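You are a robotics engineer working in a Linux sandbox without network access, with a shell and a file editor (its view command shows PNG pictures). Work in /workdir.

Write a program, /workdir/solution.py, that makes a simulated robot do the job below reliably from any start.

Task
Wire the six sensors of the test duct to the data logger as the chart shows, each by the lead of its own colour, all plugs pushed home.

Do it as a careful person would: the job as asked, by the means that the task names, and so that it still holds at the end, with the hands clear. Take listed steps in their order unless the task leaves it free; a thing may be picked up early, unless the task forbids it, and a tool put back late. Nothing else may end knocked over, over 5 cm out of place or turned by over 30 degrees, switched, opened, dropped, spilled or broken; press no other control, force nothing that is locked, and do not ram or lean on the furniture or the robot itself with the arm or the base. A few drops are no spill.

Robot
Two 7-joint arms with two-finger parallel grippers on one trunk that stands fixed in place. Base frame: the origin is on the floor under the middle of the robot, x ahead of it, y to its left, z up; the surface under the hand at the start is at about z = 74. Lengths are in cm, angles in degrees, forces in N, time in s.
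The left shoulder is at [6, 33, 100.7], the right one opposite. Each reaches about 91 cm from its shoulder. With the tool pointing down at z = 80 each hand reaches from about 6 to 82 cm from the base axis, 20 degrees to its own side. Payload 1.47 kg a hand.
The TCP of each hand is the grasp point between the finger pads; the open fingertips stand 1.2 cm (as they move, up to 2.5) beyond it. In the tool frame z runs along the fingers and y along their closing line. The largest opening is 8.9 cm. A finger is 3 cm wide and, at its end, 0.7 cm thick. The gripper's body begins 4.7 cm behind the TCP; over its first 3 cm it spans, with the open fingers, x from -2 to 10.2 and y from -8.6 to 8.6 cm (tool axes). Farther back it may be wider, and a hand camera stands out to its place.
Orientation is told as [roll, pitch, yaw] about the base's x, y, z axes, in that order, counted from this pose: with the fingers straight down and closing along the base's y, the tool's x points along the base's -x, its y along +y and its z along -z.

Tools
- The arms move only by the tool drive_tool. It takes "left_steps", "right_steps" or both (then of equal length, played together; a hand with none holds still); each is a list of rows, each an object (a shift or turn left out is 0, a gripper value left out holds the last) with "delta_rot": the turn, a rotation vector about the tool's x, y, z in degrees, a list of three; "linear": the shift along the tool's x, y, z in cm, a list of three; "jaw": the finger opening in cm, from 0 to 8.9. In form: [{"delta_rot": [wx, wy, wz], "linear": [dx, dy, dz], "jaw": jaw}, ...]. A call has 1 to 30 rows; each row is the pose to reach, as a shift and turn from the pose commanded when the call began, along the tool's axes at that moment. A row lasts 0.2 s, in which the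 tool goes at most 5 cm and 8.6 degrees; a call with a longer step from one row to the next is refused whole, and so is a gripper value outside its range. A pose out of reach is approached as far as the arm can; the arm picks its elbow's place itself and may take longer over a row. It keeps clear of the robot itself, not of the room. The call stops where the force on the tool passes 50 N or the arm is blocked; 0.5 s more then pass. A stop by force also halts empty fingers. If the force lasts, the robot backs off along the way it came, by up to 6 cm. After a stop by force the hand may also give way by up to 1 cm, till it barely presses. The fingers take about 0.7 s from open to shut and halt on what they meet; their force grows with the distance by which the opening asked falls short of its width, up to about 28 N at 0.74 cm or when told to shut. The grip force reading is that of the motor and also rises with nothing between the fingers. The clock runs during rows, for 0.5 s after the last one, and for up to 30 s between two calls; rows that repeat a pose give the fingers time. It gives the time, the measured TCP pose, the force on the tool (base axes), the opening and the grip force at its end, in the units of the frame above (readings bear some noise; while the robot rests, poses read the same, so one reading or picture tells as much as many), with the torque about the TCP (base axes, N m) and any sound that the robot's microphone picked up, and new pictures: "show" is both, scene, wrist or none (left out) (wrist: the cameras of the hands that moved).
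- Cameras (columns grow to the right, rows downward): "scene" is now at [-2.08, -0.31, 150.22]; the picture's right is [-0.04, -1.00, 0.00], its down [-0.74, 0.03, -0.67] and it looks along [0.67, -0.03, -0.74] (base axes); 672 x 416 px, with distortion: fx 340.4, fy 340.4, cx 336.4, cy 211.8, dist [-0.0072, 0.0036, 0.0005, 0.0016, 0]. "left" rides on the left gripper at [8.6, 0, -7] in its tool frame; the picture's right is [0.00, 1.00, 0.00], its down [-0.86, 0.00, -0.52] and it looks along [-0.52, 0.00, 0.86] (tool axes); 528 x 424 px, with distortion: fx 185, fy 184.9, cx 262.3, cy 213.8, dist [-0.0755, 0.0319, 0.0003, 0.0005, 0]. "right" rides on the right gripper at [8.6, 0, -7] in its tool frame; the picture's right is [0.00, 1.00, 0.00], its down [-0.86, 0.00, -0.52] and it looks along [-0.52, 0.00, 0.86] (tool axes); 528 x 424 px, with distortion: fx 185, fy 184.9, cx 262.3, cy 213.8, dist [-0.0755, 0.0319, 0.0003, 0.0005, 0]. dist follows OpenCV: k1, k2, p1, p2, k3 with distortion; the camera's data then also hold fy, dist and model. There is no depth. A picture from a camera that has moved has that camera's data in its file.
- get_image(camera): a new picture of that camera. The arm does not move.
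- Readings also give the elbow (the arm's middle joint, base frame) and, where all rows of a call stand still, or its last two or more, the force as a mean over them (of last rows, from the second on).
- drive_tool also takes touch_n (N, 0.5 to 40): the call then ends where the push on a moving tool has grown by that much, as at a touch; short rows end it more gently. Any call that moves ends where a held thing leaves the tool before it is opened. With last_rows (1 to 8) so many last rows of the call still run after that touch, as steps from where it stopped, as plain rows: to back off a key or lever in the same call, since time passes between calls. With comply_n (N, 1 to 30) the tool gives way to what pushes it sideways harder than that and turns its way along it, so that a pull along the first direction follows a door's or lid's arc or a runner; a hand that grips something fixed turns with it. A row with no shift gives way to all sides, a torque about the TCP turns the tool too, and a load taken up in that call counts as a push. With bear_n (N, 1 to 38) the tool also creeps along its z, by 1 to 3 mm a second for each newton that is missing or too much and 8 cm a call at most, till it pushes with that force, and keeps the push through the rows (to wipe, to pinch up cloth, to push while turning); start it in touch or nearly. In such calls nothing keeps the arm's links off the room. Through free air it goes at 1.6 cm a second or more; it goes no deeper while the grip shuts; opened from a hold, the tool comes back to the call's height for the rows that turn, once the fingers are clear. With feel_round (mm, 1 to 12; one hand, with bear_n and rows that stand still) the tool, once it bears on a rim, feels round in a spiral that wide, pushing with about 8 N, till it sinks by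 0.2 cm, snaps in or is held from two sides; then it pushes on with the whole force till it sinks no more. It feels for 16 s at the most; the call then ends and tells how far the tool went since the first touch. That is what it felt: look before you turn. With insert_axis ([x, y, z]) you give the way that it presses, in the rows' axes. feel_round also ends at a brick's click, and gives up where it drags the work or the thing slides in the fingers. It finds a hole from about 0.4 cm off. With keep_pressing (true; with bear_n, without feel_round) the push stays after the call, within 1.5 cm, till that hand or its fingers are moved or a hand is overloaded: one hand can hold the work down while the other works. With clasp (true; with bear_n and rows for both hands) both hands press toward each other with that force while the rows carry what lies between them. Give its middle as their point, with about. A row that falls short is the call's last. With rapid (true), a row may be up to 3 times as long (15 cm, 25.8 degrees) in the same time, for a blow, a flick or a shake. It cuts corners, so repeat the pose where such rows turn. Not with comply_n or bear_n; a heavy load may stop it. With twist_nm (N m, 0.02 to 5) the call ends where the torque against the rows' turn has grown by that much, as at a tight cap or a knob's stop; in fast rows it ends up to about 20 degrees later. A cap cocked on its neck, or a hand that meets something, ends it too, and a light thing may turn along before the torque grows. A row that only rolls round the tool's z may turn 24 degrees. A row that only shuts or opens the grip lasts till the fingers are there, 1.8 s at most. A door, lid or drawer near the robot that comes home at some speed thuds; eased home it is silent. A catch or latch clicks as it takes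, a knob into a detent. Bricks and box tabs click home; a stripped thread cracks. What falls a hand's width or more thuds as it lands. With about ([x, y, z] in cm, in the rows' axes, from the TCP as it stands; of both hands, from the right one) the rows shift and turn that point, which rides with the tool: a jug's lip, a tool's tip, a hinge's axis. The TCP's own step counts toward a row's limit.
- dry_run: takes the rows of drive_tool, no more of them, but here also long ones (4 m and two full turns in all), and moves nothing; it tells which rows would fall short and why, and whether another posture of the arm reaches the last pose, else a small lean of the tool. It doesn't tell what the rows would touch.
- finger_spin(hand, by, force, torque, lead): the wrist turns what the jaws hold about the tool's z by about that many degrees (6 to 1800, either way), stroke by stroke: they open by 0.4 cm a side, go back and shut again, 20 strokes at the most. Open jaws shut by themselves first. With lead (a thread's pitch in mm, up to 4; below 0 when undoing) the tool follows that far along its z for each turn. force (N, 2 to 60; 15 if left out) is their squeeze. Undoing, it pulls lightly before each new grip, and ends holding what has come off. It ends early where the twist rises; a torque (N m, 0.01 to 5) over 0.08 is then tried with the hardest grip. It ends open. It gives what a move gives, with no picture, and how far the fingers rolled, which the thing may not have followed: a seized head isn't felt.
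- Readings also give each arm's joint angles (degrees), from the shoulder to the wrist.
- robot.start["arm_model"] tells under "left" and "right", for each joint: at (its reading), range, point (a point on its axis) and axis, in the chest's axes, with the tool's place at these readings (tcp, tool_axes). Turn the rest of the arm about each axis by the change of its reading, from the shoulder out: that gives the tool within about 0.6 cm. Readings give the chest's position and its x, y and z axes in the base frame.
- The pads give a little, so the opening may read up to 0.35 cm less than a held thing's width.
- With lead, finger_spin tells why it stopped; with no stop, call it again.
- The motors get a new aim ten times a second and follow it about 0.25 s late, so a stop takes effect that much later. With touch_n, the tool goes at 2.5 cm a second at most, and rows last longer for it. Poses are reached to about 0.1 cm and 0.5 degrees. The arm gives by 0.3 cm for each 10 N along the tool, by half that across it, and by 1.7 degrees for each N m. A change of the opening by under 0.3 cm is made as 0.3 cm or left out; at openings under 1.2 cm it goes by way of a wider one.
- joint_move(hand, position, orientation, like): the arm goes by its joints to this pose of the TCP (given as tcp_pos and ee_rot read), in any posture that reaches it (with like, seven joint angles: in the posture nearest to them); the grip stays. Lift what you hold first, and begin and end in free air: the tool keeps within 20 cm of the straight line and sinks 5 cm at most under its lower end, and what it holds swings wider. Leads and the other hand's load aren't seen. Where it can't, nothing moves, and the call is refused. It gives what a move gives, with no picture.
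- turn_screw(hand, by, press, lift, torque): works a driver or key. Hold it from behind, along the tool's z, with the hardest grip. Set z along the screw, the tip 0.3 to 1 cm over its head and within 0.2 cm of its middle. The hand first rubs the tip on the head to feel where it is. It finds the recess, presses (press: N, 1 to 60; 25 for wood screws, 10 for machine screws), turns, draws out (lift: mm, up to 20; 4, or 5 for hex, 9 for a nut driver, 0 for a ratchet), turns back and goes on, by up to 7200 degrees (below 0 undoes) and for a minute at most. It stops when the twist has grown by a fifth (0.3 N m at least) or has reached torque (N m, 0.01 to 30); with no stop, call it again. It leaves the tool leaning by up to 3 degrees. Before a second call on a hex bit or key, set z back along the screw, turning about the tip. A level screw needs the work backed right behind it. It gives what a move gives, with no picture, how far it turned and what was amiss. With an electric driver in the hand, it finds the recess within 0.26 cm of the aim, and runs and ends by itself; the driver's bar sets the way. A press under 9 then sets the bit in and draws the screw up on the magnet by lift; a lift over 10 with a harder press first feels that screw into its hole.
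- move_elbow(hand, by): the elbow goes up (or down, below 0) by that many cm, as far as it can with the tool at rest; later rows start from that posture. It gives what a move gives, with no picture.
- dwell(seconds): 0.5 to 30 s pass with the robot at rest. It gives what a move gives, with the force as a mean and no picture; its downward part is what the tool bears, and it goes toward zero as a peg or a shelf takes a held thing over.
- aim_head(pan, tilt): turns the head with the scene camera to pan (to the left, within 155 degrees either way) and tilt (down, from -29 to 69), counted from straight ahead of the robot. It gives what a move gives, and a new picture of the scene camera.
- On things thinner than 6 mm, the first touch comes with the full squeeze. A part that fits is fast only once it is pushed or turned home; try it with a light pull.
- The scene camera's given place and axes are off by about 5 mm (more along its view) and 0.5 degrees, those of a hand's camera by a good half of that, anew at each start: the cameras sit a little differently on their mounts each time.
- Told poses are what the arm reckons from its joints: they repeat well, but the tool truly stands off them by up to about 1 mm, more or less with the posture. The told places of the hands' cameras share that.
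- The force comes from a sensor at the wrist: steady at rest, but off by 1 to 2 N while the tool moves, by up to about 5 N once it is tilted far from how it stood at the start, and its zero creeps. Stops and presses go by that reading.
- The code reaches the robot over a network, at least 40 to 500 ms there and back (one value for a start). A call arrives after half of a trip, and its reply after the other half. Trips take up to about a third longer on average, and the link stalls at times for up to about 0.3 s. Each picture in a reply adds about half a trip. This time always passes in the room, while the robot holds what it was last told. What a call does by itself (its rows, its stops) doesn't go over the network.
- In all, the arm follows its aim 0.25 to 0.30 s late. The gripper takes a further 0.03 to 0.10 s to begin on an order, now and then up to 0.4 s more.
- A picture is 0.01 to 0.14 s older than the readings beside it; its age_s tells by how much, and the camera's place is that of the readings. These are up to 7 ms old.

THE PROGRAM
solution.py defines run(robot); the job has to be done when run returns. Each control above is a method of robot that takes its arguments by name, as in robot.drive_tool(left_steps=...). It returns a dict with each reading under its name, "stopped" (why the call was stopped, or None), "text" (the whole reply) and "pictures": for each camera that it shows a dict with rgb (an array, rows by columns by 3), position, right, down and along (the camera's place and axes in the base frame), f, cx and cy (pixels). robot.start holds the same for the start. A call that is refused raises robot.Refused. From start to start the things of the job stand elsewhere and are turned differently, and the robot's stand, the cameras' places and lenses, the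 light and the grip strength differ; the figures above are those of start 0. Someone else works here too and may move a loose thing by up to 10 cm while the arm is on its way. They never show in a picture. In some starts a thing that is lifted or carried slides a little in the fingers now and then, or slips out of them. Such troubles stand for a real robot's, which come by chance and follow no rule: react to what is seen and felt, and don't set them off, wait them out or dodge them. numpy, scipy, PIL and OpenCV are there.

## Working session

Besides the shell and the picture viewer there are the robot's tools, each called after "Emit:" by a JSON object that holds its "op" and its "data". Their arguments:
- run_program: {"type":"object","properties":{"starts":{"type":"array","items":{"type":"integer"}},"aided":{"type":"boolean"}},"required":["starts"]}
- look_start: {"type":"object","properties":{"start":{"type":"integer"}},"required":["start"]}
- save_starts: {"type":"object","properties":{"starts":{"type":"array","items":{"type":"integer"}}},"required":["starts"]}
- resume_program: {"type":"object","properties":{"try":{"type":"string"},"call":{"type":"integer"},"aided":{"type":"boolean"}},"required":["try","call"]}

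Start 0 reads:
time: 0.0
left_tcp_pos: [35.53, 16.43, 109.92]
left_ee_rot: [0.0, 0.1, 0.1]
left_ft_force: [0.0, 0.0, 0.0]
left_wrist_torque: [0.0, 0.0, 0.0]
left_gripper_width: 8.88
left_grip_force: 0.2
left_joint angles: [62.7, -30.0, -24.3, 120.2, -11.8, 87.6, -138.1]
left_elbow: [3.11, 43.3, 128.5]
right_tcp_pos: [36.57, -13.96, 110.75]
right_ee_rot: [0.0, 0.0, 0.0]
right_ft_force: [0.0, 0.0, 0.0]
right_wrist_torque: [0.0, 0.0, 0.0]
right_gripper_width: 8.88
right_grip_force: 0.0
right_joint angles: [58.3, -24.1, -20.2, 115.7, -8.1, 87.1, -139.9]
right_elbow: [3.6, -40.3, 129.52]
chest position: [0.0, -0.0, 100.71]
chest axes: [[1.0, -0.0002, 0.0], [0.0002, 1.0, 0.0], [0.0, 0.0, 1.0]]
head pan, tilt: [-2.1, 48.0]
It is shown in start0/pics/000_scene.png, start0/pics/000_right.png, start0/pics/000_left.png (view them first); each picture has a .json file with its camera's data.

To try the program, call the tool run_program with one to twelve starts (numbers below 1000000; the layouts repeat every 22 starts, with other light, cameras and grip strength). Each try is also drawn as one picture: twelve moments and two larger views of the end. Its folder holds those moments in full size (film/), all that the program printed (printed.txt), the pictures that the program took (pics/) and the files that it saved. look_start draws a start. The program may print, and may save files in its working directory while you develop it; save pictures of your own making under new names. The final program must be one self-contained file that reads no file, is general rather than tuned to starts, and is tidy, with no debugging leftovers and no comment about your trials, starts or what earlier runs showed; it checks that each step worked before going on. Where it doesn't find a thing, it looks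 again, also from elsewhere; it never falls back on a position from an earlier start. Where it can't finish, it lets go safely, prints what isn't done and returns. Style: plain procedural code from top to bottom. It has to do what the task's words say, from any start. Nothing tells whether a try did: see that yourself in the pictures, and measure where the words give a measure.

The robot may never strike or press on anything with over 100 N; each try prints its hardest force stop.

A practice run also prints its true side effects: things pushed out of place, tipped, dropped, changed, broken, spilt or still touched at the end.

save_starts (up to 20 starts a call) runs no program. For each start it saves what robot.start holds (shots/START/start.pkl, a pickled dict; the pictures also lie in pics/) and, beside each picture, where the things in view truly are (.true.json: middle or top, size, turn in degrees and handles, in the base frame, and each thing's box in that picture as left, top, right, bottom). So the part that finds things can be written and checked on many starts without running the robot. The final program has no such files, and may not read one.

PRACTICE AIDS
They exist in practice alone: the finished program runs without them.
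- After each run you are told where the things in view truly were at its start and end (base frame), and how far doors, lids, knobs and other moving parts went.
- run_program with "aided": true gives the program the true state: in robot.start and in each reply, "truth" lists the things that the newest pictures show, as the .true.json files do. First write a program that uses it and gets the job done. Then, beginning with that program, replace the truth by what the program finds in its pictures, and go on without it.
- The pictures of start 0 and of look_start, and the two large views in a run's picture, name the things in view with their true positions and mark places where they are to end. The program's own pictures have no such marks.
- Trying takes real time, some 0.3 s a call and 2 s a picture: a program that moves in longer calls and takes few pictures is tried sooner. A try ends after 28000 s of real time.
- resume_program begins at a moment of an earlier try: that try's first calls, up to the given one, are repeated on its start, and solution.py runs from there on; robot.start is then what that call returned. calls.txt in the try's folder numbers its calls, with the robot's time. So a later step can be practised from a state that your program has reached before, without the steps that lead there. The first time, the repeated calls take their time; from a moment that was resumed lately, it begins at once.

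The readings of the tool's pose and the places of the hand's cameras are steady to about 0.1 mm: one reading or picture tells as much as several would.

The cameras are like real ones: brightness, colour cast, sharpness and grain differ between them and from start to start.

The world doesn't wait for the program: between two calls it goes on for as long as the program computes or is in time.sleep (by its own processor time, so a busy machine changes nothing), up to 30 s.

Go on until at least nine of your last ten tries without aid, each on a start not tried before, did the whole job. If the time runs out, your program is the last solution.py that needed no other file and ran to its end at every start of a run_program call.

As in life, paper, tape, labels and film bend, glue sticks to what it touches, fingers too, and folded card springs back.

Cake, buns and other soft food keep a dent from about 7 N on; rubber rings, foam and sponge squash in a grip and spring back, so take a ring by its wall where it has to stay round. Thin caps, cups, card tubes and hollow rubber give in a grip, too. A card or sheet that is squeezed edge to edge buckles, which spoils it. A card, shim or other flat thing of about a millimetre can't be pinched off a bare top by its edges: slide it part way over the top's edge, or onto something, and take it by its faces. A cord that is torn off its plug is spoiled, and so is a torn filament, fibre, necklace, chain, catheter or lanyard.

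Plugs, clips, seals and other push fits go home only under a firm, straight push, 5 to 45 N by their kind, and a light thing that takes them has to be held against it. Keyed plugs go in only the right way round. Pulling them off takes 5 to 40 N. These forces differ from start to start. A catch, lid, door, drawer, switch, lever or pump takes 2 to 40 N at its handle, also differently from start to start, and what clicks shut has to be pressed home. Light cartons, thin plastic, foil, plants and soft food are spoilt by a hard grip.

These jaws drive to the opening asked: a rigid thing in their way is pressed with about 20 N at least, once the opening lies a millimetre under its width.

```bash
cd /workdir; ls -laR . | head -50; cat start0/pics/*.json; nproc; free -g; python3 -c "import cv2, numpy, scipy; print(cv2.__version__, numpy.__version__, scipy.__version__)"
```

```text
.:
total 16
drwxr-xr-x  4 agent agent 4096 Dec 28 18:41 .
drwxr-xr-x 22 root  root  4096 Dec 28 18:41 ..
drwxr-xr-x  2 agent agent 4096 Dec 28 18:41 pics
drwxr-xr-x  3 agent agent 4096 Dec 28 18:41 start0

./pics:
total 8
drwxr-xr-x 2 agent agent 4096 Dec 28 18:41 .
drwxr-xr-x 4 agent agent 4096 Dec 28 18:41 ..

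./start0:
total 12
drwxr-xr-x 3 agent agent 4096 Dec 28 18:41 .
drwxr-xr-x 4 agent agent 4096 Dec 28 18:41 ..
drwxr-xr-x 2 agent agent 4096 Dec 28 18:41 pics

./start0/pics:
total 1040
drwxr-xr-x 2 agent agent   4096 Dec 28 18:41 .
drwxr-xr-x 3 agent agent   4096 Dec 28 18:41 ..
-rw-r--r-- 1 agent agent    272 Jan  1  1970 000_left.json
-rw-r--r-- 1 agent agent 339522 Jan  1  1970 000_left.png
-rw-r--r-- 1 agent agent    273 Jan  1  1970 000_right.json
-rw-r--r-- 1 agent agent 281319 Jan  1  1970 000_right.png
-rw-r--r-- 1 agent agent    275 Jan  1  1970 000_scene.json
-rw-r--r-- 1 agent agent 421764 Jan  1  1970 000_scene.png
{"position": [26.9, 16.44, 116.92], "right": [-0.0008, 1.0, -0.0017], "down": [0.8565, 0.0015, 0.5162], "along": [0.5162, -0.0011, -0.8565], "f": 185.0, "cx": 262.3, "cy": 213.8, "fy": 184.9, "dist": [-0.0755, 0.0319, 0.0003, 0.0005, 0], "model": "radial", "age_s": 0.041}{"position": [27.95, -13.95, 117.67], "right": [-0.0001, 1.0, -0.0011], "down": [0.8557, 0.0007, 0.5176], "along": [0.5176, -0.001, -0.8557], "f": 185.0, "cx": 262.3, "cy": 213.8, "fy": 184.9, "dist": [-0.0755, 0.0319, 0.0003, 0.0005, 0], "model": "radial", "age_s": 0.049}{"position": [-2.08, -0.31, 150.22], "right": [-0.0376, -0.9993, 0.0], "down": [-0.7422, 0.0279, -0.6696], "along": [0.6691, -0.0251, -0.7427], "f": 340.4, "cx": 336.4, "cy": 211.8, "fy": 340.4, "dist": [-0.0072, 0.0036, 0.0005, 0.0016, 0], "model": "radial", "age_s": 0.033}2
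               total        used        free      shared  buff/cache   available
Mem:               3           0           3           0           0           3
Swap:              0           0           0
4.12.0 2.3.5 1.16.1
```

View /workdir/start0/pics/000_scene.png

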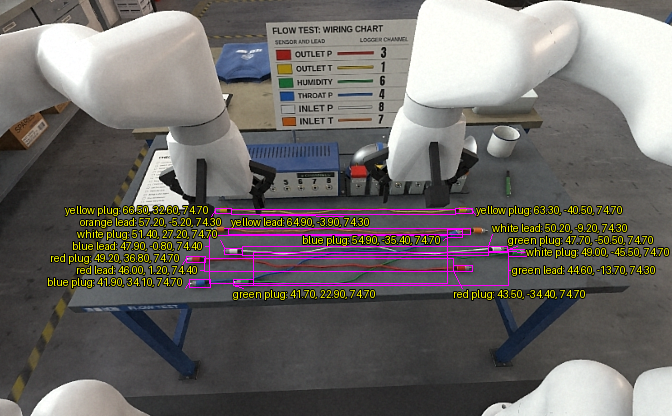

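View /workdir/start0/pics/000_left.png

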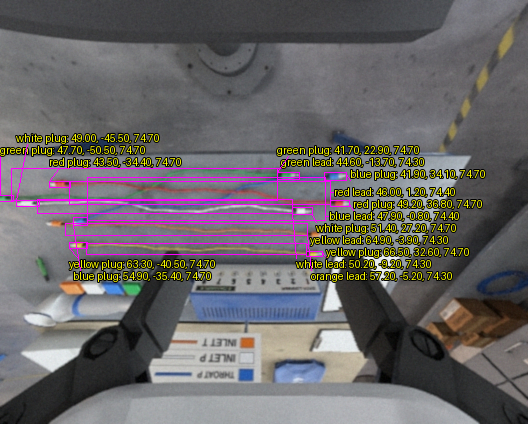

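View /workdir/start0/pics/000_right.png

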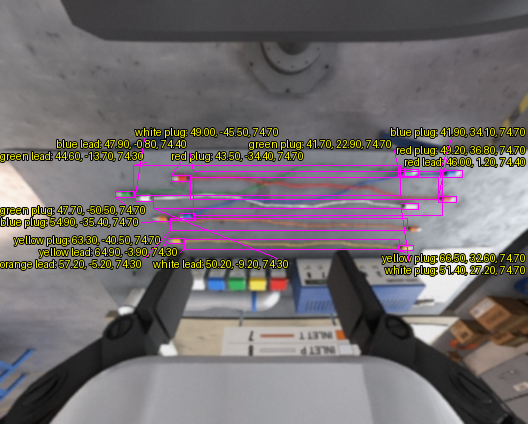

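Emit:
{"op": "save_starts", "data": {"starts": [0,1,2,3,4,5,6,7,8,9,10,11,12,13,14,15,16,17,18,19]}}

```text
shots/0: start.pkl, pics/000_scene.true.json, pics/000_right.true.json, pics/000_left.true.json
shots/1: start.pkl, pics/000_scene.true.json, pics/000_right.true.json, pics/000_left.true.json
shots/2: start.pkl, pics/000_scene.true.json, pics/000_right.true.json, pics/000_left.true.json
shots/3: start.pkl, pics/000_scene.true.json, pics/000_right.true.json, pics/000_left.true.json
shots/4: start.pkl, pics/000_scene.true.json, pics/000_right.true.json, pics/000_left.true.json
shots/5: start.pkl, pics/000_scene.true.json, pics/000_right.true.json, pics/000_left.true.json
shots/6: start.pkl, pics/000_scene.true.json, pics/000_right.true.json, pics/000_left.true.json
shots/7: start.pkl, pics/000_scene.true.json, pics/000_right.true.json, pics/000_left.true.json
shots/8: start.pkl, pics/000_scene.true.json, pics/000_right.true.json, pics/000_left.true.json
shots/9: start.pkl, pics/000_scene.true.json, pics/000_right.true.json, pics/000_left.true.json
shots/10: start.pkl, pics/000_scene.true.json, pics/000_right.true.json, pics/000_left.true.json
shots/11: start.pkl, pics/000_scene.true.json, pics/000_right.true.json, pics/000_left.true.json
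shots/12: start.pkl, pics/000_scene.true.json, pics/000_right.true.json, pics/000_left.true.json
shots/13: start.pkl, pics/000_scene.true.json, pics/000_right.true.json, pics/000_left.true.json
shots/14: start.pkl, pics/000_scene.true.json, pics/000_right.true.json, pics/000_left.true.json
shots/15: start.pkl, pics/000_scene.true.json, pics/000_right.true.json, pics/000_left.true.json
shots/16: start.pkl, pics/000_scene.true.json, pics/000_right.true.json, pics/000_left.true.json
shots/17: start.pkl, pics/000_scene.true.json, pics/000_right.true.json, pics/000_left.true.json
shots/18: start.pkl, pics/000_scene.true.json, pics/000_right.true.json, pics/000_left.true.json
shots/19: start.pkl, pics/000_scene.true.json, pics/000_right.true.json, pics/000_left.true.json
```

```bash
cd /workdir; ls shots/0 shots/0/pics; cat shots/0/pics/000_scene.true.json; echo; python3 -c "
import pickle
s=pickle.load(open('shots/0/start.pkl','rb'))
for k,v in s.items():
    if k=='pictures':
        for c,p in v.items(): print(c,{kk:(vv if kk!='rgb' else vv.shape) for kk,vv in p.items()})
    else: print(k,':',v)
"
```

```text
shots/0:
pics
start.pkl

shots/0/pics:
000_left.json
000_left.png
000_left.true.json
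000_right.json
000_right.png
000_right.true.json
000_scene.json
000_scene.png
000_scene.true.json
{"time_s": 0.0, "things": [{"name": "red lead", "centre": [46.0, 1.2, 74.4], "corners": [[49.0, 34.0, 74.7], [49.0, 34.0, 74.7], [43.6, -31.6, 74.7], [43.6, -31.6, 74.7]], "top_z": 74.7, "box": [204, 258, 453, 271]}, {"name": "red plug", "centre": [49.2, 36.8, 74.7], "size": [1.5, 1.5, 4.0], "yaw": -4.0, "tilt": 90, "foot_top_z": [73.7, 75.7], "box": [186, 256, 205, 262]}, {"name": "red plug", "centre": [43.5, -34.4, 74.7], "size": [1.5, 1.5, 4.0], "yaw": 180.0, "tilt": 90, "foot_top_z": [73.7, 75.7], "box": [453, 265, 472, 271]}, {"name": "yellow lead", "centre": [64.9, -3.9, 74.3], "corners": [[66.4, 29.8, 74.7], [66.4, 29.8, 74.7], [63.4, -37.7, 74.7], [63.4, -37.7, 74.7]], "top_z": 74.7, "box": [231, 209, 455, 214]}, {"name": "yellow plug", "centre": [66.5, 32.6, 74.7], "size": [1.5, 1.5, 4.0], "yaw": 178.0, "tilt": 90, "foot_top_z": [74.0, 75.5], "box": [215, 208, 231, 213]}, {"name": "yellow plug", "centre": [63.3, -40.5, 74.7], "size": [1.5, 1.5, 4.0], "yaw": -3.0, "tilt": 90, "foot_top_z": [74.0, 75.5], "box": [455, 208, 472, 213]}, {"name": "green lead", "centre": [44.6, -13.7, 74.3], "corners": [[47.6, -47.7, 74.7], [41.7, 20.1, 74.7], [41.7, 20.1, 74.7], [47.6, -47.7, 74.7]], "top_z": 74.7, "box": [253, 252, 508, 285]}, {"name": "green plug", "centre": [41.7, 22.9, 74.7], "size": [1.5, 1.5, 4.0], "yaw": 0.0, "tilt": 90, "foot_top_z": [73.9, 75.6], "box": [233, 279, 253, 285]}, {"name": "green plug", "centre": [47.7, -50.5, 74.7], "size": [1.5, 1.5, 4.0], "yaw": -178.0, "tilt": 90, "foot_top_z": [74.0, 75.5], "box": [508, 249, 526, 256]}, {"name": "blue lead", "centre": [47.9, -0.8, 74.4], "corners": [[54.1, -32.8, 74.7], [42.2, 31.3, 74.7], [42.2, 31.3, 74.7], [54.1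, -32.8, 74.7]], "top_z": 74.7, "box": [209, 235, 447, 283]}, {"name": "blue plug", "centre": [41.9, 34.1, 74.7], "size": [1.5, 1.5, 4.0], "yaw": -174.0, "tilt": 90, "foot_top_z": [73.7, 75.7], "box": [189, 279, 210, 287]}, {"name": "blue plug", "centre": [54.9, -35.4, 74.7], "size": [1.5, 1.5, 4.0], "yaw": 18.0, "tilt": 90, "foot_top_z": [73.7, 75.7], "box": [447, 229, 462, 237]}, {"name": "white lead", "centre": [50.2, -9.2, 74.3], "corners": [[51.3, 24.4, 74.7], [51.3, 24.4, 74.7], [49.0, -42.8, 74.7], [49.0, -42.8, 74.7]], "top_z": 74.7, "box": [242, 246, 488, 255]}, {"name": "white plug", "centre": [51.4, 27.2, 74.7], "size": [1.5, 1.5, 4.0], "yaw": -3.0, "tilt": 90, "foot_top_z": [74.0, 75.5], "box": [224, 248, 242, 254]}, {"name": "white plug", "centre": [49.0, -45.5, 74.7], "size": [1.5, 1.5, 4.0], "yaw": -4.0, "tilt": 90, "foot_top_z": [74.0, 75.5], "box": [488, 246, 507, 251]}, {"name": "orange lead", "centre": [57.2, -5.2, 74.3], "corners": [[59.1, 29.4, 74.7], [59.1, 29.4, 74.7], [55.8, -39.8, 74.7], [55.8, -39.8, 74.7]], "top_z": 74.7, "box": [228, 228, 470, 234]}]}
stopped : None
text : time: 0.0
left_tcp_pos: [35.53, 16.43, 109.92]
left_ee_rot: [0.0, 0.1, 0.1]
left_ft_force: [0.0, 0.0, 0.0]
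left_wrist_torque: [0.0, 0.0, 0.0]
left_gripper_width: 8.88
left_grip_force: 0.2
left_joint angles: [62.7, -30.0, -24.3, 120.2, -11.8, 87.6, -138.1]
left_elbow: [3.11, 43.3, 128.5]
right_tcp_pos: [36.57, -13.96, 110.75]
right_ee_rot: [0.0, 0.0, 0.0]
right_ft_force: [0.0, 0.0, 0.0]
right_wrist_torque: [0.0, 0.0, 0.0]
right_gripper_width: 8.88
right_grip_force: 0.0
right_joint angles: [58.3, -24.1, -20.2, 115.7, -8.1, 87.1, -139.9]
right_elbow: [3.6, -40.3, 129.52]
chest position: [0.0, -0.0, 100.71]
chest axes: [[1.0, -0.0002, 0.0], [0.0002, 1.0, 0.0], [0.0, 0.0, 1.0]]
head pan, tilt: [-2.1, 48.0]
time : 0.0
left_tcp_pos : [35.53, 16.43, 109.92]
left_ee_rot : [0.0, 0.1, 0.1]
left_ft_force : [0.0, 0.0, 0.0]
left_wrist_torque : [0.0, 0.0, 0.0]
left_gripper_width : 8.88
left_grip_force : 0.2
left_joint angles : [62.7, -30.0, -24.3, 120.2, -11.8, 87.6, -138.1]
left_elbow : [3.11, 43.3, 128.5]
right_tcp_pos : [36.57, -13.96, 110.75]
right_ee_rot : [0.0, 0.0, 0.0]
right_ft_force : [0.0, 0.0, 0.0]
right_wrist_torque : [0.0, 0.0, 0.0]
right_gripper_width : 8.88
right_grip_force : 0.0
right_joint angles : [58.3, -24.1, -20.2, 115.7, -8.1, 87.1, -139.9]
right_elbow : [3.6, -40.3, 129.52]
chest position : [0.0, -0.0, 100.71]
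chest axes : [[1.0, -0.0002, 0.0], [0.0002, 1.0, 0.0], [0.0, 0.0, 1.0]]
head pan, tilt : [-2.1, 48.0]
scene {'position': array([ -2.08,  -0.31, 150.22]), 'right': array([-0.0376, -0.9993,  0.    ]), 'down': array([-0.7422,  0.0279, -0.6696]), 'along': array([ 0.6691, -0.0251, -0.7427]), 'f': 340.4, 'cx': 336.4, 'cy': 211.8, 'fy': 340.4, 'dist': array([-0.0072,  0.0036,  0.0005,  0.0016,  0.    ]), 'model': 'radial', 'age_s': 0.033, 'rgb': (416, 672, 3)}
right {'position': array([ 27.95, -13.95, 117.67]), 'right': array([-1.0e-04,  1.0e+00, -1.1e-03]), 'down': array([8.557e-01, 7.000e-04, 5.176e-01]), 'along': array([ 0.5176, -0.001 , -0.8557]), 'f': 185.0, 'cx': 262.3, 'cy': 213.8, 'fy': 184.9, 'dist': array([-0.0755,  0.0319,  0.0003,  0.0005,  0.    ]), 'model': 'radial', 'age_s': 0.049, 'rgb': (424, 528, 3)}
left {'position': array([ 26.9 ,  16.44, 116.92]), 'right': array([-8.0e-04,  1.0e+00, -1.7e-03]), 'down': array([0.8565, 0.0015, 0.5162]), 'along': array([ 0.5162, -0.0011, -0.8565]), 'f': 185.0, 'cx': 262.3, 'cy': 213.8, 'fy': 184.9, 'dist': array([-0.0755,  0.0319,  0.0003,  0.0005,  0.    ]), 'model': 'radial', 'age_s': 0.041, 'rgb': (424, 528, 3)}
arm_model : {'left': {'at': [62.68, -30.02, -24.33, 120.24, -11.84, 87.61, -138.13], 'range': [[-175.0, 175.0], [-116.0, 118.0], [-175.0, 175.0], [-3.0, 181.0], [-175.0, 175.0], [-95.0, 178.0], [-175.0, 175.0]], 'point': [[6.0, 33.0, 0.0], [6.0, 33.0, 0.0], [-0.73, 46.03, 25.37], [3.09, 43.34, 27.76], [29.91, 21.5, 33.89], [29.91, 21.5, 33.89], [35.56, 16.43, 24.19]], 'axis': [[0.0, 0.0, -1.0], [0.8885, 0.459, 0.0], [0.2296, -0.4445, -0.8658], [0.6458, 0.7351, -0.2062], [-0.7447, 0.666, 0.0423], [0.6666, 0.7454, -0.0012], [0.0012, 0.0005, 1.0]], 'slides': [False, False, False, False, False, False, False], 'tcp': [35.54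, 16.43, 9.21], 'tool_axes': [[-1.0, -0.0011, 0.0012], [-0.0011, 1.0, -0.0005], [-0.0012, -0.0005, -1.0]]}, 'right': {'at': [58.31, -24.12, -20.21, 115.7, -8.13, 87.1, -139.87], 'range': [[-175.0, 175.0], [-116.0, 118.0], [-175.0, 175.0], [-3.0, 181.0], [-175.0, 175.0], [-95.0, 178.0], [-175.0, 175.0]], 'point': [[6.0, -33.0, 0.0], [6.0, -33.0, 0.0], [-0.29, -43.19, 26.74], [3.62, -40.31, 28.76], [30.76, -18.85, 34.7], [30.76, -18.85, 34.7], [36.58, -13.94, 25.0]], 'axis': [[0.0, 0.0, 1.0], [-0.8509, 0.5253, 0.0], [-0.2146, -0.3477, 0.9127], [-0.6329, 0.7613, 0.1412], [0.7634, 0.644, -0.0503], [-0.6448, 0.7644, -0.0001], [0.0003, 0.0002, -1.0]], 'slides': [False, False, False, False, False, False, False], 'tcp': [36.58, -13.94, 10.02], 'tool_axes': [[-1.0, -0.0003, -0.0003], [-0.0003, 1.0, 0.0002], [0.0003, 0.0002, -1.0]]}}
```

Emit:
{"op": "save_starts", "data": {"starts": [20,21,22,23,24,25,26,27,28,29,30,31,32,33,34,35,36,37,38,39]}}

```text
shots/20: start.pkl, pics/000_scene.true.json, pics/000_right.true.json, pics/000_left.true.json
shots/21: start.pkl, pics/000_scene.true.json, pics/000_right.true.json, pics/000_left.true.json
shots/22: start.pkl, pics/000_scene.true.json, pics/000_right.true.json, pics/000_left.true.json
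shots/23: start.pkl, pics/000_scene.true.json, pics/000_right.true.json, pics/000_left.true.json
shots/24: start.pkl, pics/000_scene.true.json, pics/000_right.true.json, pics/000_left.true.json
shots/25: start.pkl, pics/000_scene.true.json, pics/000_right.true.json, pics/000_left.true.json
shots/26: start.pkl, pics/000_scene.true.json, pics/000_right.true.json, pics/000_left.true.json
shots/27: start.pkl, pics/000_scene.true.json, pics/000_right.true.json, pics/000_left.true.json
shots/28: start.pkl, pics/000_scene.true.json, pics/000_right.true.json, pics/000_left.true.json
shots/29: start.pkl, pics/000_scene.true.json, pics/000_right.true.json, pics/000_left.true.json
shots/30: start.pkl, pics/000_scene.true.json, pics/000_right.true.json, pics/000_left.true.json
shots/31: start.pkl, pics/000_scene.true.json, pics/000_right.true.json, pics/000_left.true.json
shots/32: start.pkl, pics/000_scene.true.json, pics/000_right.true.json, pics/000_left.true.json
shots/33: start.pkl, pics/000_scene.true.json, pics/000_right.true.json, pics/000_left.true.json
shots/34: start.pkl, pics/000_scene.true.json, pics/000_right.true.json, pics/000_left.true.json
shots/35: start.pkl, pics/000_scene.true.json, pics/000_right.true.json, pics/000_left.true.json
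shots/36: start.pkl, pics/000_scene.true.json, pics/000_right.true.json, pics/000_left.true.json
shots/37: start.pkl, pics/000_scene.true.json, pics/000_right.true.json, pics/000_left.true.json
shots/38: start.pkl, pics/000_scene.true.json, pics/000_right.true.json, pics/000_left.true.json
shots/39: start.pkl, pics/000_scene.true.json, pics/000_right.true.json, pics/000_left.true.json
```

```bash
cd /workdir; mkdir -p dev; cat > dev/mont.py <<'E'
import cv2, numpy as np, sys
def mont(files, out, cols=2, scale=1.0, labels=True):
    ims=[]
    for f in files:
        im=cv2.imread(f) if isinstance(f,str) else f
        if scale!=1: im=cv2.resize(im,None,fx=scale,fy=scale,interpolation=cv2.INTER_CUBIC if scale>1 else cv2.INTER_AREA)
        if labels and isinstance(f,str): cv2.putText(im,'/'.join(f.split('/')[-3:]),(4,14),cv2.FONT_HERSHEY_SIMPLEX,0.45,(0,255,255),1)
        ims.append(im)
    h=max(i.shape[0] for i in ims); w=max(i.shape[1] for i in ims)
    rows=(len(ims)+cols-1)//cols
    M=np.zeros((rows*h,cols*w,3),np.uint8)
    for k,i in enumerate(ims):
        M[(k//cols)*h:(k//cols)*h+i.shape[0],(k%cols)*w:(k%cols)*w+i.shape[1]]=i
    cv2.imwrite(out,M)
if __name__=='__main__':
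    mont(sys.argv[4:],sys.argv[1],int(sys.argv[2]),float(sys.argv[3]))
E
python3 dev/mont.py /tmp/a.png 3 1 $(for i in 0 1 2 3 4 5 6 7 8; do echo shots/$i/pics/000_scene.png; done)
python3 - <<'E'
import json,glob,collections
names=collections.Counter()
for f in glob.glob('/workdir/shots/*/pics/*.true.json'):
    for t in json.load(open(f))['things']: names[t['name']]+=1
print(names)
E
```

```text
Counter({'red plug': 240, 'yellow plug': 240, 'green plug': 240, 'blue plug': 240, 'white plug': 240, 'red lead': 120, 'yellow lead': 120, 'green lead': 120, 'blue lead': 120, 'white lead': 120, 'orange lead': 120})
```

View /tmp/a.png

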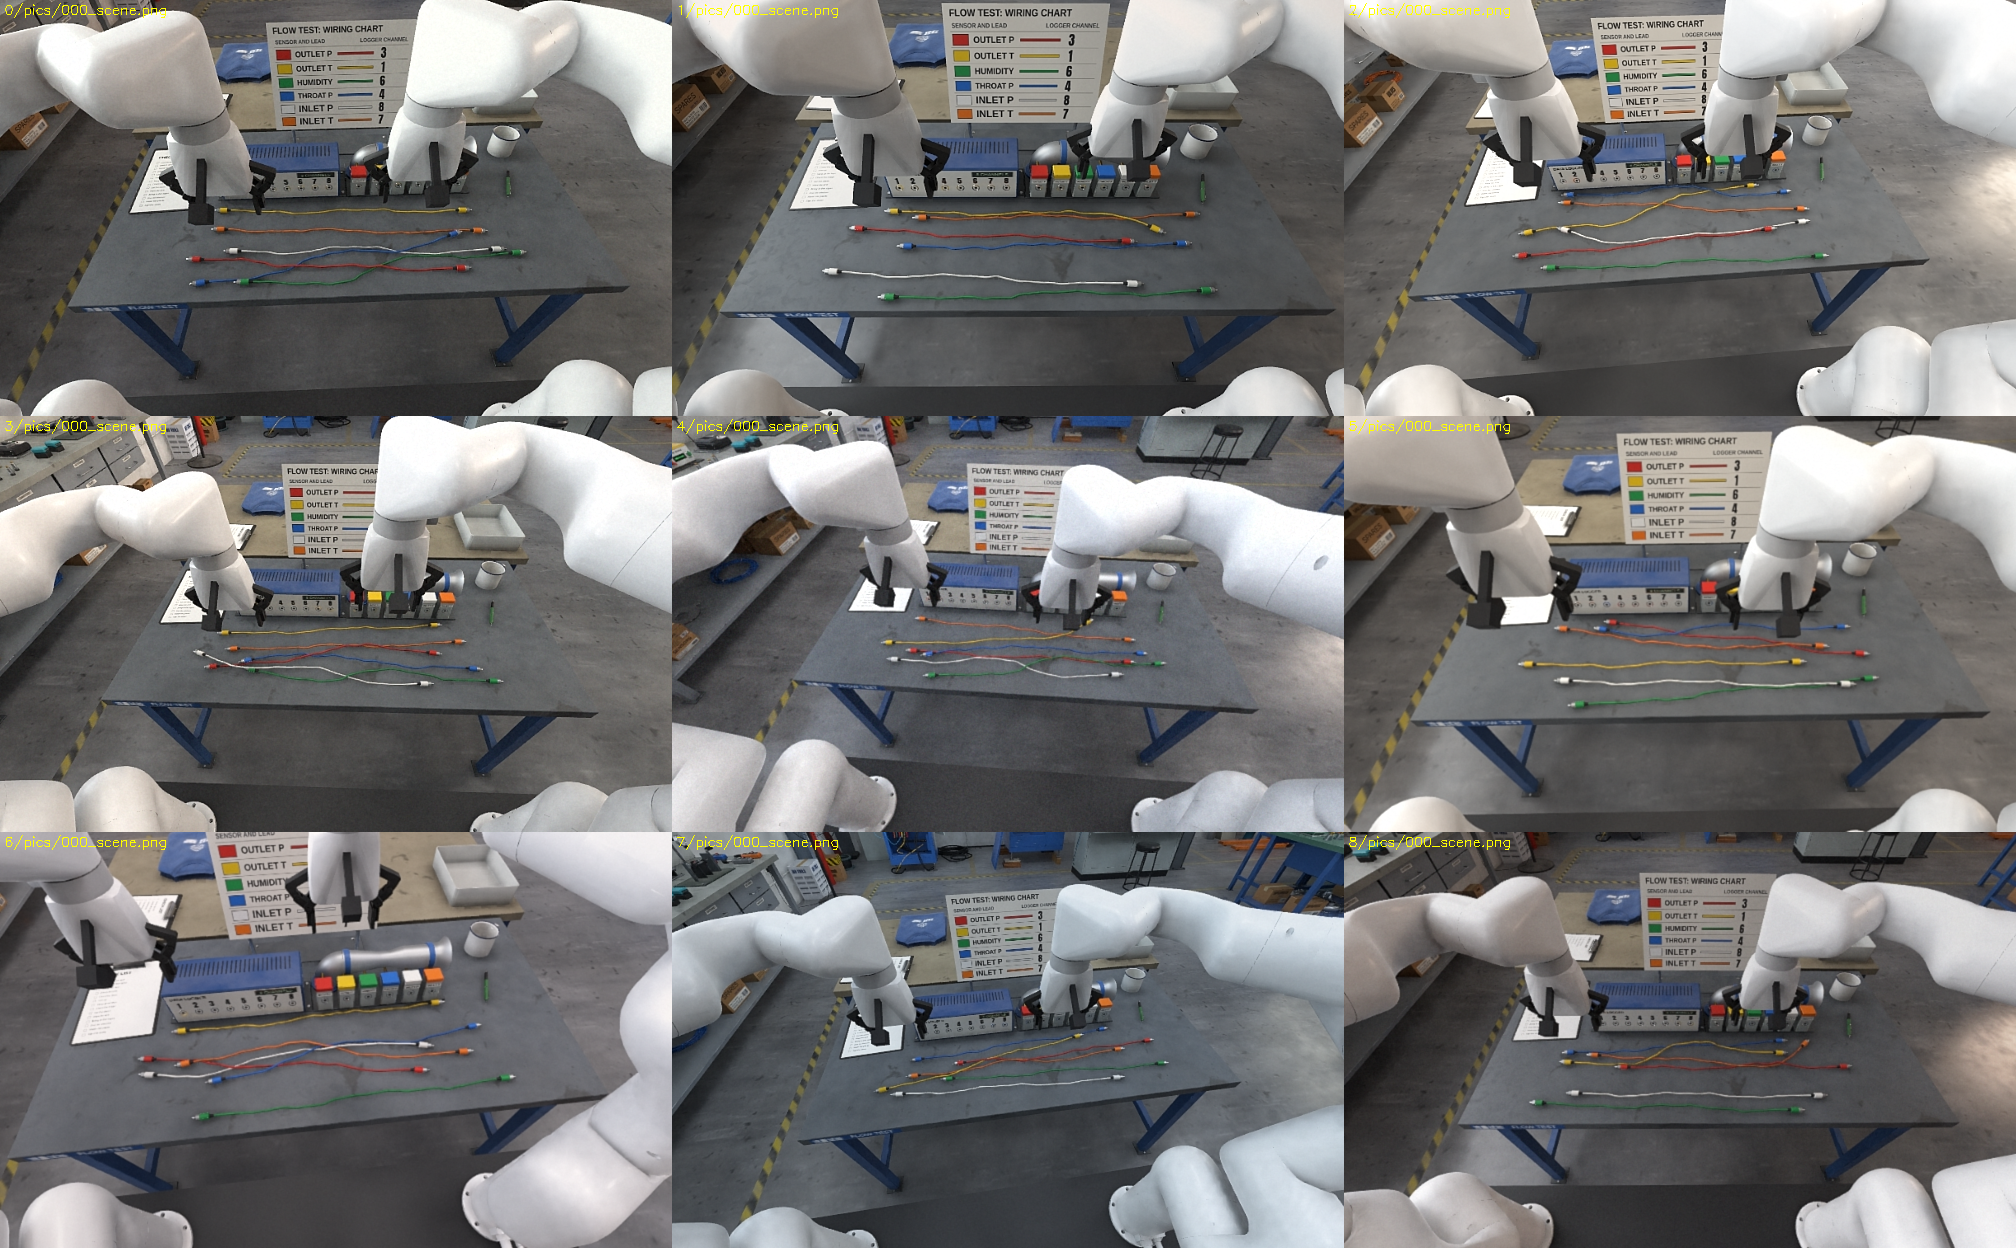

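```bash
cd /workdir; python3 dev/mont.py /tmp/a.png 3 1 $(for i in 9 10 11 12 13 14 15 16 17 18 19 20; do echo shots/$i/pics/000_scene.png; done)
python3 - <<'E'
import cv2
im=cv2.imread('/workdir/shots/1/pics/000_scene.png')[0:320,130:560]
cv2.imwrite('/tmp/b.png',cv2.resize(im,None,fx=4,fy=4,interpolation=cv2.INTER_CUBIC))
E
```

```text
(no output)
```

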